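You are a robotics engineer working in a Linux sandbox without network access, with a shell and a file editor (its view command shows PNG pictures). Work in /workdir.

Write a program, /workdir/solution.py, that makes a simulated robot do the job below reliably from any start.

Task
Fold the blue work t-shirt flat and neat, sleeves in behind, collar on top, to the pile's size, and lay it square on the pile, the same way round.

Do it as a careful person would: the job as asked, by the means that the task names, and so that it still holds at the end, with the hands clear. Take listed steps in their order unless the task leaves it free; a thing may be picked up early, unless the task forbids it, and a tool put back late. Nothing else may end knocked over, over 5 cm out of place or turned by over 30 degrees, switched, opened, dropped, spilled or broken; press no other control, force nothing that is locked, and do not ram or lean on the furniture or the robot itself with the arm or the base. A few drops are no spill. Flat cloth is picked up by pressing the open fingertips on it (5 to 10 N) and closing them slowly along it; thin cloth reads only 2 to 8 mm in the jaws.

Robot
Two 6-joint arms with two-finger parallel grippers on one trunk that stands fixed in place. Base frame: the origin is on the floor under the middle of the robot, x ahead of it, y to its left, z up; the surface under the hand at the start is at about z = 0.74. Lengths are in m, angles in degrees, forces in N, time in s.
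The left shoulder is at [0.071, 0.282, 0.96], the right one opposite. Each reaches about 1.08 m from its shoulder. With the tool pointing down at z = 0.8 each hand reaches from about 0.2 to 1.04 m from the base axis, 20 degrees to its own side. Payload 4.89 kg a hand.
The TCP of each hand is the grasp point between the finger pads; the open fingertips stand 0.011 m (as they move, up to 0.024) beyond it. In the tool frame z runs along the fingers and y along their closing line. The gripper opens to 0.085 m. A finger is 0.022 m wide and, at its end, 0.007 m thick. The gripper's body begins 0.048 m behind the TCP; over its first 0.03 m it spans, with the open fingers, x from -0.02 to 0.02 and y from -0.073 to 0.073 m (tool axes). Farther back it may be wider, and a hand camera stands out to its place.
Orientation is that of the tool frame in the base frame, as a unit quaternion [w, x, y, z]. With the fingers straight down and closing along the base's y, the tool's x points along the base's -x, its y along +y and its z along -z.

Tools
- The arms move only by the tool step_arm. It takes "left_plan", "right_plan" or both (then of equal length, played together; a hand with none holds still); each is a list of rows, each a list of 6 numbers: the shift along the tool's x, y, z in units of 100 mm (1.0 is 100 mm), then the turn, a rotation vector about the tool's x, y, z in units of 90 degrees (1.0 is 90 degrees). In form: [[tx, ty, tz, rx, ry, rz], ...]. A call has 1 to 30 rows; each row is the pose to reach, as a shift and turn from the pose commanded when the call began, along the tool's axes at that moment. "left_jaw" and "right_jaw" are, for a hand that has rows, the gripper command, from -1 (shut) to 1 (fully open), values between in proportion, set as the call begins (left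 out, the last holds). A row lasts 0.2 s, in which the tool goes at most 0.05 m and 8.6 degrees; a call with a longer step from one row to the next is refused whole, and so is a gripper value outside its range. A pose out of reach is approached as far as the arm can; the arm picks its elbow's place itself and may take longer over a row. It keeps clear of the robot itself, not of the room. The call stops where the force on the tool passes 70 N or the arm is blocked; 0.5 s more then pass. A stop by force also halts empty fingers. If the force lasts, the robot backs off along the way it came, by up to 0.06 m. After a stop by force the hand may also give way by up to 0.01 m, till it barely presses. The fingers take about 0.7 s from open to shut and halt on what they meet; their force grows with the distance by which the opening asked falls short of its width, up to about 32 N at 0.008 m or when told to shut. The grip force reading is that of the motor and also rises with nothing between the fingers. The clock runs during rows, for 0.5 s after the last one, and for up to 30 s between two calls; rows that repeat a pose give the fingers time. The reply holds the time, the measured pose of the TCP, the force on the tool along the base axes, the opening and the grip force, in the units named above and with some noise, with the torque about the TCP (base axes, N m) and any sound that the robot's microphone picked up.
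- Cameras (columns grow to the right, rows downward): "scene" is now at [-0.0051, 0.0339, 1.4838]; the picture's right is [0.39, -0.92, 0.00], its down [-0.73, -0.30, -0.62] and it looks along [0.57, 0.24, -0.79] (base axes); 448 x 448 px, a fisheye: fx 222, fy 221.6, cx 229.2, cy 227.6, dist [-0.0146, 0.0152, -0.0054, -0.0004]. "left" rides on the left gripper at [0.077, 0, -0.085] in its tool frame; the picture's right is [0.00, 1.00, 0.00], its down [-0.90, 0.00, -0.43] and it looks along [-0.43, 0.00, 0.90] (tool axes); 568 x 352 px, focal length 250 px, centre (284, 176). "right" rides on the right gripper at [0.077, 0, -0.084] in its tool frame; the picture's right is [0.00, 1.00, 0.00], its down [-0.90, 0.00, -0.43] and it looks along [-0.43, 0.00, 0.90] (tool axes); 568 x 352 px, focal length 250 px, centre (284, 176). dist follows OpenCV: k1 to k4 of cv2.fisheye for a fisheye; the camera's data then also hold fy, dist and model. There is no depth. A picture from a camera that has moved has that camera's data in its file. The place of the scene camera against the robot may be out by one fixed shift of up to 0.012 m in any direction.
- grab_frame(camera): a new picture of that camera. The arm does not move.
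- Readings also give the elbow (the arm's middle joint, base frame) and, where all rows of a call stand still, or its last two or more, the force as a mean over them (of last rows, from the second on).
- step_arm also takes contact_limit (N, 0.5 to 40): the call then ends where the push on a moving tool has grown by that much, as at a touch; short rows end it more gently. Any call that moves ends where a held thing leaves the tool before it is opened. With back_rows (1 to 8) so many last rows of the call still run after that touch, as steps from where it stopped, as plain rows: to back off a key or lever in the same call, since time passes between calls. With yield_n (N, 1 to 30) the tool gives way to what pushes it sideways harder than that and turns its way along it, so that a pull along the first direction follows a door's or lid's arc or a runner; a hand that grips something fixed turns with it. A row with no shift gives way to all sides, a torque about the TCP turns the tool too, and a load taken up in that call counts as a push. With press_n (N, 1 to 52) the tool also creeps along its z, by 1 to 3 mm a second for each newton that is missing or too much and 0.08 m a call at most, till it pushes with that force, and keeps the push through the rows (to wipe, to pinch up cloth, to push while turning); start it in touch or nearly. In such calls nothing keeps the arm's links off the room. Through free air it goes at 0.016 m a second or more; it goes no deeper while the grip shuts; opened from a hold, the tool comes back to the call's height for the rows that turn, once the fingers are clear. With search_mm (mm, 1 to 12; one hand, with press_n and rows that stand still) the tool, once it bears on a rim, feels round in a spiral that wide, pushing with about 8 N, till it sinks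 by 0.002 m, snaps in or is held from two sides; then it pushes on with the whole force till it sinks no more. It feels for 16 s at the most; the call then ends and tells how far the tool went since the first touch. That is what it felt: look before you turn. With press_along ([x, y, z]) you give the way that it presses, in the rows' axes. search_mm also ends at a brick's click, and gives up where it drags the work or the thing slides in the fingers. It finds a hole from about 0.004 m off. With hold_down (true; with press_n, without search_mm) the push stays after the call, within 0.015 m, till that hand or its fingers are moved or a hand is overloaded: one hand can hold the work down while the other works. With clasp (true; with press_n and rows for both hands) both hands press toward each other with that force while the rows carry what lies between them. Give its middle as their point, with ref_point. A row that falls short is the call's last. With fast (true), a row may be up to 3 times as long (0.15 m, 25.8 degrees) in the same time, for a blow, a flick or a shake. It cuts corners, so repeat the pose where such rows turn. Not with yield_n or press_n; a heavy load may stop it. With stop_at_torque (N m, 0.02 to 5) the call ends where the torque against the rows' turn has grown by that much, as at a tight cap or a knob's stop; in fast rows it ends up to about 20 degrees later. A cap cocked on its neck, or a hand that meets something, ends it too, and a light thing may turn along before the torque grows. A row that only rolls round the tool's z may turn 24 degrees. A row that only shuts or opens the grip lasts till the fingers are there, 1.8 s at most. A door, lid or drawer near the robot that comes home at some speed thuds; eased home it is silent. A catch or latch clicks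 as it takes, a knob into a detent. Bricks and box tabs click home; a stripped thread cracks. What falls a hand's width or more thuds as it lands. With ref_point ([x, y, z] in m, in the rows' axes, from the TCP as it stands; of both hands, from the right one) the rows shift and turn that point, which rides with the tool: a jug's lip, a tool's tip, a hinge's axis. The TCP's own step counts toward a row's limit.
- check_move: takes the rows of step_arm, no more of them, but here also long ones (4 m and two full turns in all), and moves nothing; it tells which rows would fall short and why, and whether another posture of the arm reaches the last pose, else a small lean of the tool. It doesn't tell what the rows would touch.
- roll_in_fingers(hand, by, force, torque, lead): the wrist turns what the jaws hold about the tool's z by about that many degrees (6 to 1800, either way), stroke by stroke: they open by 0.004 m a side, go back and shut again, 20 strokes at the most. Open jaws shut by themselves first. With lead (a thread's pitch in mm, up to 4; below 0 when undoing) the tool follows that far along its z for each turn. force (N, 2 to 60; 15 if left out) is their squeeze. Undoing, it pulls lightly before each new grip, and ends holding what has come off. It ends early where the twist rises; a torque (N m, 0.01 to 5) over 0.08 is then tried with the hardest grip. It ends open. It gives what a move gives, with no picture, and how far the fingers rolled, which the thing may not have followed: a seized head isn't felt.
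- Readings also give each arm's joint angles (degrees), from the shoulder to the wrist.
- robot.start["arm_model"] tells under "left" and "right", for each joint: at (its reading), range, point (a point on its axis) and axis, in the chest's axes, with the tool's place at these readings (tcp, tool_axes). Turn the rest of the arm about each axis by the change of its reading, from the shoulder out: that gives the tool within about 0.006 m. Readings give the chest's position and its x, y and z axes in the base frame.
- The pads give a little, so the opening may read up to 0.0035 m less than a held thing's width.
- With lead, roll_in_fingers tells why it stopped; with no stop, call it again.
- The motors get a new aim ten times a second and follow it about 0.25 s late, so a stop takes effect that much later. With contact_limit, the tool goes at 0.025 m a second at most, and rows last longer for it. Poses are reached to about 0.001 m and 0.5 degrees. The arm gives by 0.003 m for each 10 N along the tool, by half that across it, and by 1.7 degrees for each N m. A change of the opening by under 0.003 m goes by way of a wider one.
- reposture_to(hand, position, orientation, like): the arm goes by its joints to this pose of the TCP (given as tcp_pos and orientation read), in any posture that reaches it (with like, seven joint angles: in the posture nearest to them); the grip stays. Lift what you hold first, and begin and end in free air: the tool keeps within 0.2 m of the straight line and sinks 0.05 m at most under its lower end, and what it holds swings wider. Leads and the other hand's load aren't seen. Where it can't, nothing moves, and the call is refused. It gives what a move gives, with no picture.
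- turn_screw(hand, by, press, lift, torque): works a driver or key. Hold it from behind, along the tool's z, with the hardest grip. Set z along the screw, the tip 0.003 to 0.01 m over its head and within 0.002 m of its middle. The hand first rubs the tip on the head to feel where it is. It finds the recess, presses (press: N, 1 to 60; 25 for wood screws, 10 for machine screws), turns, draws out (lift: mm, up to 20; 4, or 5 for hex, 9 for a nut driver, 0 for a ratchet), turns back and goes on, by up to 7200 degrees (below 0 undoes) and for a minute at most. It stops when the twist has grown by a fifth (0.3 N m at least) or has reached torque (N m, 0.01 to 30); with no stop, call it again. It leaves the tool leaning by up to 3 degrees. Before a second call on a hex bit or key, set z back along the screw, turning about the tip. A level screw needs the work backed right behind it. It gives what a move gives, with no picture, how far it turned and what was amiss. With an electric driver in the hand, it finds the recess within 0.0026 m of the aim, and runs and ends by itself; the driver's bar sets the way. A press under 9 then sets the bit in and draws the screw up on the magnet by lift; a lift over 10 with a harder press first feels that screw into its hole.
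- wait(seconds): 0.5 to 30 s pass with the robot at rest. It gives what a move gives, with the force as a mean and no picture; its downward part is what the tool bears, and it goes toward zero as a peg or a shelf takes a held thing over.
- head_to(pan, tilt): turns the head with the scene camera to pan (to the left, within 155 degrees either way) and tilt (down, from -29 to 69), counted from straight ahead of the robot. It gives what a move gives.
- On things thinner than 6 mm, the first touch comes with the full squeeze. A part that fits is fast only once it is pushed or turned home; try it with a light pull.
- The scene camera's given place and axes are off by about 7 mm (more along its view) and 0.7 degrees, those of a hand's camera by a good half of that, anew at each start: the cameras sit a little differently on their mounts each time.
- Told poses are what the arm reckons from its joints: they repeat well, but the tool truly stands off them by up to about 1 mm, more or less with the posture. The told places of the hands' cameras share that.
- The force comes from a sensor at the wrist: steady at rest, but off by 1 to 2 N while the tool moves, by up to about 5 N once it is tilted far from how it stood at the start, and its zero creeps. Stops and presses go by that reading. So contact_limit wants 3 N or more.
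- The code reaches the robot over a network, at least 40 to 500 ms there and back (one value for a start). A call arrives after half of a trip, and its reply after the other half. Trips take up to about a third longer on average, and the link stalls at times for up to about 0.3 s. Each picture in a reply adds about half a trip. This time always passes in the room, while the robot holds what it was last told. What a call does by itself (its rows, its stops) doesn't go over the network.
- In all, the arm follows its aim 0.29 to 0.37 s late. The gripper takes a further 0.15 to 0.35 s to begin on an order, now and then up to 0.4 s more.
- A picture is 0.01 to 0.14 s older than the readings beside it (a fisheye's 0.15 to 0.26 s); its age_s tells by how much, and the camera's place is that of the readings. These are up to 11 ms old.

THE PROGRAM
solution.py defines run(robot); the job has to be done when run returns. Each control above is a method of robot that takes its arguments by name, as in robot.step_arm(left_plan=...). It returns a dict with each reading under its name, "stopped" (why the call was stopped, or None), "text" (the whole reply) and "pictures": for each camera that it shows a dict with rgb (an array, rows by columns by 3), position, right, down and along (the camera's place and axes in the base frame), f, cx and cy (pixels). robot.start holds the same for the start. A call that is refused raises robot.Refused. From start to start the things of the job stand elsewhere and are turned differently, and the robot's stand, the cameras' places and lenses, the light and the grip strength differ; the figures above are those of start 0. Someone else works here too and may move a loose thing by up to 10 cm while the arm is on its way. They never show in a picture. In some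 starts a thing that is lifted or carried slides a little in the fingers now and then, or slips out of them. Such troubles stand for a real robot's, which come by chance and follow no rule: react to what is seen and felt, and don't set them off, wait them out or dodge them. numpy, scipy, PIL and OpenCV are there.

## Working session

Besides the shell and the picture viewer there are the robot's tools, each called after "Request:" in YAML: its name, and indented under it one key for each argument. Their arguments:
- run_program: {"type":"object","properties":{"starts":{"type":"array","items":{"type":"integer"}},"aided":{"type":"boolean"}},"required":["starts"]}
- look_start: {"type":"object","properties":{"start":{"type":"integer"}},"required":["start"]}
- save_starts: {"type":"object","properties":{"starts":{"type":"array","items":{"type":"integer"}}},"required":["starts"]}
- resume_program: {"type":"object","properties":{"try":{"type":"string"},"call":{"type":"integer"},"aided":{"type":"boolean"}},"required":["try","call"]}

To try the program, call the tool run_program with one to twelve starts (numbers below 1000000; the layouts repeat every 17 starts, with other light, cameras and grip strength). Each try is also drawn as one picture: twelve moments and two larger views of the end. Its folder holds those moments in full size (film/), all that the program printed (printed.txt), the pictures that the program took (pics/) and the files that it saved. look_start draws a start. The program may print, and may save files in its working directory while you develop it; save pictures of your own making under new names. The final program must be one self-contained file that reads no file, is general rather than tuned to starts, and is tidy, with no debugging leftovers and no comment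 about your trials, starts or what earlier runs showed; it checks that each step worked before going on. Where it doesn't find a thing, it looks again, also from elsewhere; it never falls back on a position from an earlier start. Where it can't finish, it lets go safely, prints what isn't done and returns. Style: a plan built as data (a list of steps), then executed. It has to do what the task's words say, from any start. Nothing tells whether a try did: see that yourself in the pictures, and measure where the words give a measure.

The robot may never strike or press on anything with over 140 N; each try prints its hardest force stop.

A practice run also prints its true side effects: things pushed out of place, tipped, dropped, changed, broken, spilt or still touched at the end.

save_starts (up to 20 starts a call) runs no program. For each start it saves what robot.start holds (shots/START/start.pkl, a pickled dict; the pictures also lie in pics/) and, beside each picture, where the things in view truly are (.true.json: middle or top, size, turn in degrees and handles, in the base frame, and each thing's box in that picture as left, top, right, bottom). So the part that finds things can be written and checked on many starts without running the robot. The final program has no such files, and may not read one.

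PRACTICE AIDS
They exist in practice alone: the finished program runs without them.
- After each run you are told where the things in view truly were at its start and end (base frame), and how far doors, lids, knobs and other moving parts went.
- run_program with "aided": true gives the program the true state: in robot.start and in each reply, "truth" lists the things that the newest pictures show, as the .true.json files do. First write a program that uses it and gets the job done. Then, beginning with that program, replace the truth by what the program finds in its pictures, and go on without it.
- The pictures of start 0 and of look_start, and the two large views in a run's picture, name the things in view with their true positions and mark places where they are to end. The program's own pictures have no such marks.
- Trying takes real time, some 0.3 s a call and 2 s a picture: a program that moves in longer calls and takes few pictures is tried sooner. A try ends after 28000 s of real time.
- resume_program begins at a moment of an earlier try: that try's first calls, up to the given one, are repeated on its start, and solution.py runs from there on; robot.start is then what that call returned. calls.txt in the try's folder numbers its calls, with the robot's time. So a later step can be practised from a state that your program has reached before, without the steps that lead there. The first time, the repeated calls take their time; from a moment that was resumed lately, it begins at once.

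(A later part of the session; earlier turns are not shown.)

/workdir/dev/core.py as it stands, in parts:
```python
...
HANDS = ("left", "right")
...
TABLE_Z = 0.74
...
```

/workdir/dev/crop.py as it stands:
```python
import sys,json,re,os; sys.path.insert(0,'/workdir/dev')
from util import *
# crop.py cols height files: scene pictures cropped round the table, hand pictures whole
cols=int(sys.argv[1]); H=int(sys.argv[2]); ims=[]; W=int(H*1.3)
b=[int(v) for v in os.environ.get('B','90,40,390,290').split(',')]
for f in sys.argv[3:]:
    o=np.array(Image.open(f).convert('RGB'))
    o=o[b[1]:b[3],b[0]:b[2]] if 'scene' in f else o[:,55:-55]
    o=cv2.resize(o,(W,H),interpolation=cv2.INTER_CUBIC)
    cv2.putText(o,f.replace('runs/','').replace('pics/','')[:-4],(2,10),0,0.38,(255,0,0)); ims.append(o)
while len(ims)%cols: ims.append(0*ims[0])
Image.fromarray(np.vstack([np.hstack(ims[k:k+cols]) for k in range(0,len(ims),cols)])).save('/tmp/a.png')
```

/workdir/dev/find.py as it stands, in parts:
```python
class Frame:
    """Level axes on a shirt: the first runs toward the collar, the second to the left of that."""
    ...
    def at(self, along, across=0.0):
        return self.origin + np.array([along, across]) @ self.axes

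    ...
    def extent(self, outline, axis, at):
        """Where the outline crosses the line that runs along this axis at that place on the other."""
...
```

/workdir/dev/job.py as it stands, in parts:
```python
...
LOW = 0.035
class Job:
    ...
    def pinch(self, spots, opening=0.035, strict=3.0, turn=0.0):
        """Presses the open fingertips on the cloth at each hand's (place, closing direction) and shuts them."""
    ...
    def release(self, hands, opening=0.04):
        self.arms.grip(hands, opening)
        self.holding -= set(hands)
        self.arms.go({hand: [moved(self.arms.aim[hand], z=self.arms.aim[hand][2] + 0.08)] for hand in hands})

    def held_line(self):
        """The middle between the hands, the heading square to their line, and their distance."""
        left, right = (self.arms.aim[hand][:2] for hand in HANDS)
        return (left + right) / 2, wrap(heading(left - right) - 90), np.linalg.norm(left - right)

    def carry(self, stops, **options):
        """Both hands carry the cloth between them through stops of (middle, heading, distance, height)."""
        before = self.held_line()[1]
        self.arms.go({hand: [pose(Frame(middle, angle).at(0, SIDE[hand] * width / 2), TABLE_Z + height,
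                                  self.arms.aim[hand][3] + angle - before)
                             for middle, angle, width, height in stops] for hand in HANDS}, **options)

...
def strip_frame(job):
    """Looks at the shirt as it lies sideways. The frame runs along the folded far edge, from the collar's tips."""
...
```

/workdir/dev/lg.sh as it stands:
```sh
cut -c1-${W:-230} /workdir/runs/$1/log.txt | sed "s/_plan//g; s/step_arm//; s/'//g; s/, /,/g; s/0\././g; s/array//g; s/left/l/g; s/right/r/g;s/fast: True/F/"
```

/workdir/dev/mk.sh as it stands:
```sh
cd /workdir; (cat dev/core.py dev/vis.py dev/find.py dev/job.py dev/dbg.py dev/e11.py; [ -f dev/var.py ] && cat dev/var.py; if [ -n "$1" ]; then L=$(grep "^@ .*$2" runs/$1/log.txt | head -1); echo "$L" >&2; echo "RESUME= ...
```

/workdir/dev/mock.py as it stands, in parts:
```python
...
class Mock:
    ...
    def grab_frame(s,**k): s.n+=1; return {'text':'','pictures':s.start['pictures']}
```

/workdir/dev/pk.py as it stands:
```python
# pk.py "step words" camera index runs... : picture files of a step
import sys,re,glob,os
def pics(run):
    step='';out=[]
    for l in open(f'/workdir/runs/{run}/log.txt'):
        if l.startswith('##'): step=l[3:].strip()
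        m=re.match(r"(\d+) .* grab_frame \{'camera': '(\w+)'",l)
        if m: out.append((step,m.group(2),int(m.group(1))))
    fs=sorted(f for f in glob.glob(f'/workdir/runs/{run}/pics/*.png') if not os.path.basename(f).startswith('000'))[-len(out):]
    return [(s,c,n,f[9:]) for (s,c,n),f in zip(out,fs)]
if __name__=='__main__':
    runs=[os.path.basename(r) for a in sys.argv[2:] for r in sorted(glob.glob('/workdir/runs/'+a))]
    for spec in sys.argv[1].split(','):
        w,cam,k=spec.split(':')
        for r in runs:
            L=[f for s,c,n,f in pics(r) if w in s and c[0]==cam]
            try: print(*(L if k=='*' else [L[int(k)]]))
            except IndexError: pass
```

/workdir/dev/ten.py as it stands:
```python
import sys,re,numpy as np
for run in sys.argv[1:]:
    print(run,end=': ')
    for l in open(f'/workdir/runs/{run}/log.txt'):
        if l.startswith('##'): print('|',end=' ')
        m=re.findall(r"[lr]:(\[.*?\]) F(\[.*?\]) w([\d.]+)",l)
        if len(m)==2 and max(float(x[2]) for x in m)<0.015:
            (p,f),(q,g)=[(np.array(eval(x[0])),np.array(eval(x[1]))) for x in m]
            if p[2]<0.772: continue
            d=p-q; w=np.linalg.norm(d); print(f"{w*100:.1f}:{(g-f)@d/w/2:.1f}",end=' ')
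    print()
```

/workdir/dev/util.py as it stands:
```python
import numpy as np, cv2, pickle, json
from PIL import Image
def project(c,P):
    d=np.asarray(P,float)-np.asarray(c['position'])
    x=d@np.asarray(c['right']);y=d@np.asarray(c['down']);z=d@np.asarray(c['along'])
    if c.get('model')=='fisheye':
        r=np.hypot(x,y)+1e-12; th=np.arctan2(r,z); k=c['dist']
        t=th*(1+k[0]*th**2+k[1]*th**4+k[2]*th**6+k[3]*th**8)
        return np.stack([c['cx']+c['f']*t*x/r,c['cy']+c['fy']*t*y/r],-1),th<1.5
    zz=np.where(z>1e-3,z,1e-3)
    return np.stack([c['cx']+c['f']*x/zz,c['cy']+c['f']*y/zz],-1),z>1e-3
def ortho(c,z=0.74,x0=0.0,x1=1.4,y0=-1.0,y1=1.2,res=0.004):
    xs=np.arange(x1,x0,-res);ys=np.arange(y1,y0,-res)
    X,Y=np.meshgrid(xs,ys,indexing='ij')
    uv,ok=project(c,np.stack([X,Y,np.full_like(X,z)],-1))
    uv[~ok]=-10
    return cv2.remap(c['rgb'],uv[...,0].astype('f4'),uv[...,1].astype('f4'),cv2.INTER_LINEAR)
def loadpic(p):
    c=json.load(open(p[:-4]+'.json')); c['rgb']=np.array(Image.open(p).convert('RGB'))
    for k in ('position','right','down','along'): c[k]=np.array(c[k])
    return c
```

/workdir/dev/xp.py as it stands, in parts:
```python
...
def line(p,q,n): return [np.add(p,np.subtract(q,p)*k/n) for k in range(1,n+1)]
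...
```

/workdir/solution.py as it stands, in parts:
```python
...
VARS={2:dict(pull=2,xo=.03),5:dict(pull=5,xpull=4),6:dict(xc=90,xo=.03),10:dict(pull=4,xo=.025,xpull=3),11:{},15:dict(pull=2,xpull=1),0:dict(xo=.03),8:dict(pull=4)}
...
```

View /tmp/a.png

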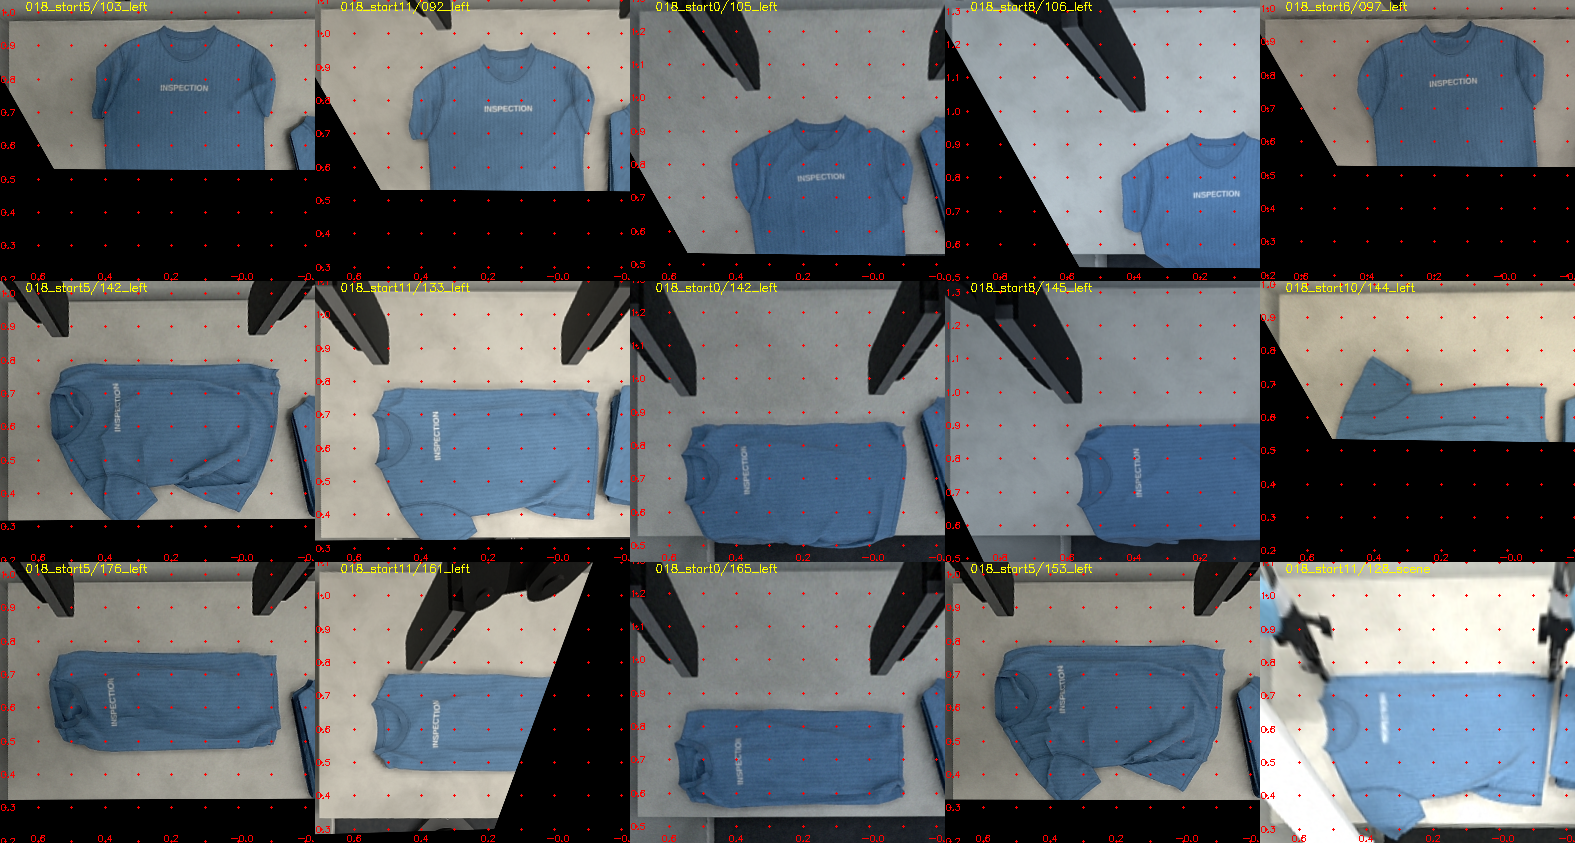

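```bash
cd /workdir; python3 dev/ten.py 018_start{0,5,11,8}; rm -f /tmp/a.png; B=150,80,370,250 python3 dev/crop.py 4 300 $(for s in 5 0; do python3 dev/pk.py "onto:s:0,onto:s:1,check:r:0,check:s:0" 018_start$s; done)
```

```text
018_start0: | | | | | | | 39.6:-0.0 41.5:0.2 43.5:0.1 45.4:0.3 47.1:0.5 48.6:0.2 50.7:0.1 53.0:0.2 55.2:0.2 57.7:0.4 59.5:0.5 61.5:0.6 63.0:0.8 64.3:1.0 65.6:1.2 67.0:2.0 67.6:1.2 56.5:0.3 59.3:0.6 61.4:0.6 64.0:0.8 66.0:0.9 67.8:1.8 67.9:0.8 | | 42.6:1.1 43.2:2.9 | | 57.7:0.4 61.8:0.6 65.5:4.1 65.5:3.7 65.8:3.9 | | 58.1:0.3 62.5:0.9 66.9:3.1 68.3:4.7 68.2:4.3 68.1:4.9 59.1:-0.9 | | 57.5:-0.2 61.8:0.5 66.2:2.5 67.5:3.4 67.7:3.3 67.5:2.9 57.9:-0.9 | | 24.3:-0.1 26.0:0.7 27.0:1.8 27.6:2.5 27.4:3.7 27.9:-1.0 27.7:1.0 | | 
018_start5: | | | | | | | 45.9:-0.1 48.2:0.6 49.3:0.3 51.1:0.5 52.5:0.8 53.5:0.6 55.0:0.6 56.4:0.6 57.8:0.7 59.0:0.6 60.5:0.8 61.6:0.5 63.4:0.7 64.6:0.9 65.8:0.7 67.2:1.0 68.6:1.0 70.0:1.0 71.3:0.8 72.7:1.2 74.2:1.2 73.9:-0.6 60.4:0.4 63.3:0.7 65.8:0.7 68.2:1.2 69.5:1.8 70.9:2.4 70.4:1.0 | | 43.9:-0.1 44.6:3.3 | | 57.4:0.3 61.4:0.8 64.6:1.3 66.5:3.3 66.5:2.7 67.2:3.5 59.3:-0.4 | | 57.6:0.3 61.9:1.0 66.5:2.8 71.2:10.7 71.1:10.1 71.3:10.9 59.1:-0.5 | | | 57.7:0.5 62.0:0.9 66.5:1.6 71.3:8.5 71.2:7.2 71.3:7.0 58.3:-0.2 | | 24.7:0.0 26.5:0.4 28.5:0.9 30.6:2.4 32.2:5.6 32.4:7.6 32.4:3.5 32.1:3.8 | | 
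018_start11: | | | | | | | 47.5:-0.2 49.9:0.0 52.0:-0.1 54.4:0.1 56.5:0.2 58.6:-0.2 61.5:0.9 62.8:0.1 65.3:0.5 66.9:0.3 68.9:0.4 70.9:0.7 72.3:0.6 73.9:0.9 74.4:0.5 59.9:0.0 62.9:0.5 65.1:0.3 67.6:0.7 69.3:1.4 70.6:1.5 70.6:1.2 | | 43.8:2.7 44.2:2.7 | | 57.7:-0.2 61.7:0.6 64.2:0.8 66.4:1.6 67.7:3.2 67.7:2.8 68.0:2.7 59.2:-0.8 | | 57.5:0.1 61.9:0.6 66.4:3.2 66.5:2.1 66.9:2.4 59.1:-1.1 | | 59.4:-0.3 63.8:2.3 65.1:3.5 65.1:2.4 65.1:2.4 59.9:-1.4 | | | 
018_start8: | | | | | | | 47.0:0.6 49.3:0.7 51.6:0.9 53.6:0.8 56.0:0.9 58.2:0.7 61.0:0.9 63.4:1.2 65.2:1.0 67.6:0.9 70.3:0.9 73.0:1.5 73.3:-0.4 59.5:0.4 62.2:1.1 63.8:1.0 65.6:1.0 67.5:1.3 68.9:1.6 70.3:1.7 71.7:1.9 71.6:1.0 | | 44.0:2.5 44.2:3.3 | | 58.0:0.8 62.0:0.9 66.2:2.9 66.2:2.4 | | 57.9:0.8 62.2:0.9 66.7:5.9 66.7:5.8 | | | 
```

View /tmp/a.png

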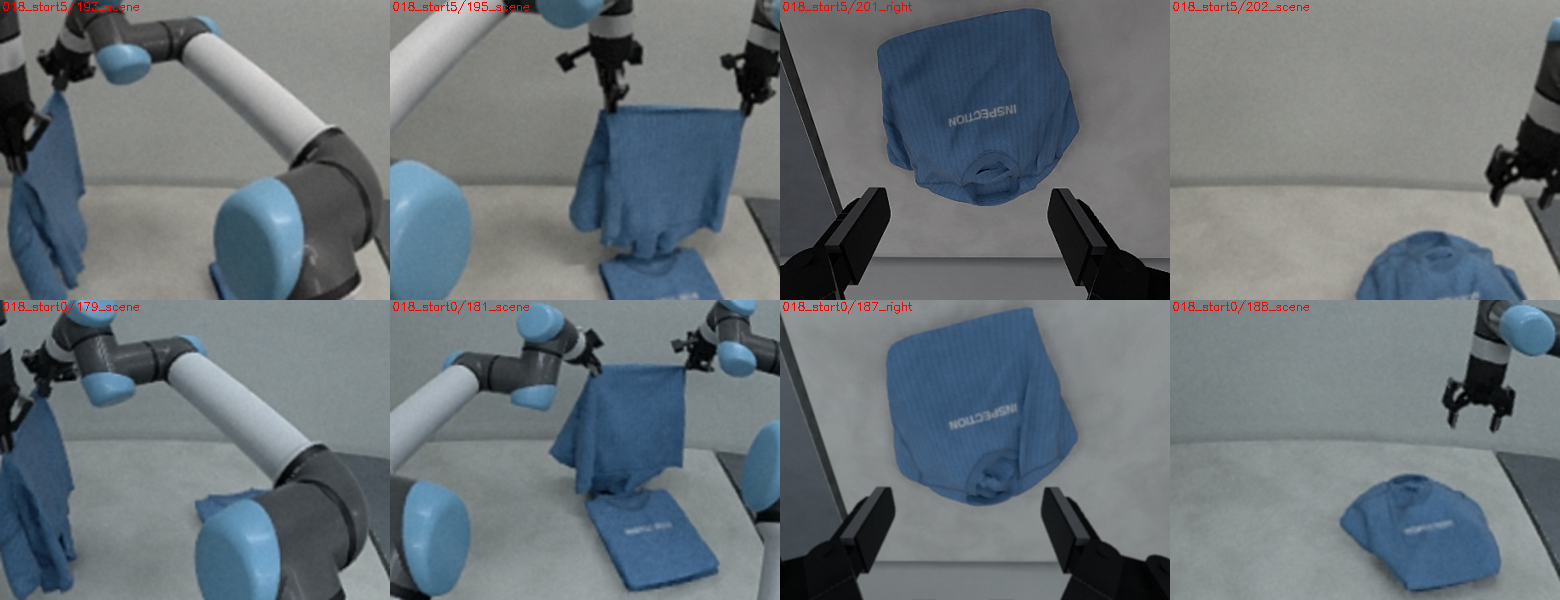

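```bash
cd /workdir
for s in 0 5; do W=200 sh dev/lg.sh 018_start$s | sed -n '/## pinch the cross/,$p' | grep -A2 "jaw: -1" | cut -c1-200; done
cat > dev/var.py <<'E'
V=dict(pull=3,ins=0.06,xo=0.05,xc=0,add=0.012); VARS={}
def shots(job,*cams):
    for c in cams: job.robot.grab_frame(camera=c)
def take_cross_fold(job):
    job.pile=Frame((0.606,-0.303),-5,np.array([0.36,0.277]))
    strip, outline = strip_frame(job)
    along = -job.pile.size[0] - 0.005
    far, near = strip.extent(outline, 1, along) + [V['ins'], -V['ins']]
    job.pinch({"left": (strip.at(along, near), strip.angle + V['xc']), "right": (strip.at(along, far), strip.angle + V['xc'])}, V['xo'], turn=-90)
def lay_on_pile(job):
    middle, angle, width = job.held_line(); width+=V['add']; line=Frame(middle,angle)
    pile, base = job.pile, job.pile_top - TABLE_Z
    half, top = pile.size[0] / 2, base + pile.size[0] + 0.05
    job.carry([(line.at(0.03), angle, width, 0.12),(line.at(0.17), angle, width, 0.3)]); shots(job,"scene")
    job.carry([(line.at(0.25), angle, width, top)]); shots(job,"scene")
    job.carry([(pile.at(half + 0.01), pile.angle, width, top)], speed=0.2, rest=3); shots(job,"scene","left","right")
    job.carry([(pile.at(0.035 - half), pile.angle, width, base + 0.07),(pile.at(0.005 - half), pile.angle, width, base + LOW)], speed=0.2)
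    job.release(HANDS,0.05)
PLAN=[(n,globals()[f.__name__]) for n,f in PLAN[:-1]]
E
sh dev/mk.sh 018_start11 "pinch the cross"
```

```text
144 [1929r 278.7s]  {press_n: 7.0,l: 1,l_jaw: -1.0,r: 1,r_jaw: -1.0} l:[.586,.228,.767] F[-3.1,.4,6.8] w.0028 r:[.831,.225,.768] F[-2.4,-3.
## fold the shirt onto the pile
@ 144 (fold the shirt onto the pile,[.52,1.29,-.6972,.7203],[.7728,-.3173,15.5027,.3545,.271],[r,l])
157 [1935r 268.1s]  {press_n: 7.0,l: 1,l_jaw: -1.0,r: 1,r_jaw: -1.0} l:[.497,.206,.769] F[-.6,.9,5.7] w.0023 r:[.745,.205,.768] F[-.9,.8
## fold the shirt onto the pile
@ 157 (fold the shirt onto the pile,[.2525,1.005,-.7009,.6991],[.5099,-.3155,11.1239,.3588,.2793],[l,r])
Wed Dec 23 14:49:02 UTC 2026@ 128 ('pinch the cross fold', [0.31, 1.0625, -0.6995, 0.6905], [0.596, -0.2942, -0.0253, 0.3619, 0.2755], [])
```

```bash
cd /workdir && ls dev && wc -l dev/*.py solution.py && cat dev/var.py dev/mk.sh
```

```text
base.py
core.py
crop.py
dbg.py
e1.py
e10.py
e11.py
e2.py
e3.py
e4.py
e5.py
e6.py
e7.py
e8.py
e9.py
ed.py
find.py
job.py
lay.py
layouts.json
lg.sh
m10.py
m11.py
mk.sh
mock.py
mont.py
pk.py
pre.py
ten.py
top.py
util.py
var.py
vis.py
xp.py
    69 dev/base.py
   272 dev/core.py
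    12 dev/crop.py
    22 dev/dbg.py
    20 dev/e1.py
   122 dev/e10.py
    22 dev/e11.py
    19 dev/e2.py
    34 dev/e3.py
    30 dev/e4.py
    41 dev/e5.py
    33 dev/e6.py
    19 dev/e7.py
    19 dev/e8.py
    13 dev/e9.py
    12 dev/ed.py
   108 dev/find.py
   413 dev/job.py
     3 dev/lay.py
    25 dev/m10.py
    63 dev/m11.py
    28 dev/mock.py
    15 dev/mont.py
    18 dev/pk.py
    28 dev/pre.py
    11 dev/ten.py
    18 dev/top.py
    21 dev/util.py
    19 dev/var.py
    87 dev/vis.py
   114 dev/xp.py
   944 solution.py
  2674 total
V=dict(pull=3,ins=0.06,xo=0.05,xc=0,add=0.012); VARS={}
def shots(job,*cams):
    for c in cams: job.robot.grab_frame(camera=c)
def take_cross_fold(job):
    job.pile=Frame((0.606,-0.303),-5,np.array([0.36,0.277]))
    strip, outline = strip_frame(job)
    along = -job.pile.size[0] - 0.005
    far, near = strip.extent(outline, 1, along) + [V['ins'], -V['ins']]
    job.pinch({"left": (strip.at(along, near), strip.angle + V['xc']), "right": (strip.at(along, far), strip.angle + V['xc'])}, V['xo'], turn=-90)
def lay_on_pile(job):
    middle, angle, width = job.held_line(); width+=V['add']; line=Frame(middle,angle)
    pile, base = job.pile, job.pile_top - TABLE_Z
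    half, top = pile.size[0] / 2, base + pile.size[0] + 0.05
    job.carry([(line.at(0.03), angle, width, 0.12),(line.at(0.17), angle, width, 0.3)]); shots(job,"scene")
    job.carry([(line.at(0.25), angle, width, top)]); shots(job,"scene")
    job.carry([(pile.at(half + 0.01), pile.angle, width, top)], speed=0.2, rest=3); shots(job,"scene","left","right")
    job.carry([(pile.at(0.035 - half), pile.angle, width, base + 0.07),(pile.at(0.005 - half), pile.angle, width, base + LOW)], speed=0.2)
    job.release(HANDS,0.05)
PLAN=[(n,globals()[f.__name__]) for n,f in PLAN[:-1]]
cd /workdir; (cat dev/core.py dev/vis.py dev/find.py dev/job.py dev/dbg.py dev/e11.py; [ -f dev/var.py ] && cat dev/var.py; if [ -n "$1" ]; then L=$(grep "^@ .*$2" runs/$1/log.txt | head -1); echo "$L" >&2; echo "RESUME=$(echo "$L" | cut -d" " -f3-)"; else echo RESUME=None; fi) > solution.py; python3 -c "import solution"; date
```

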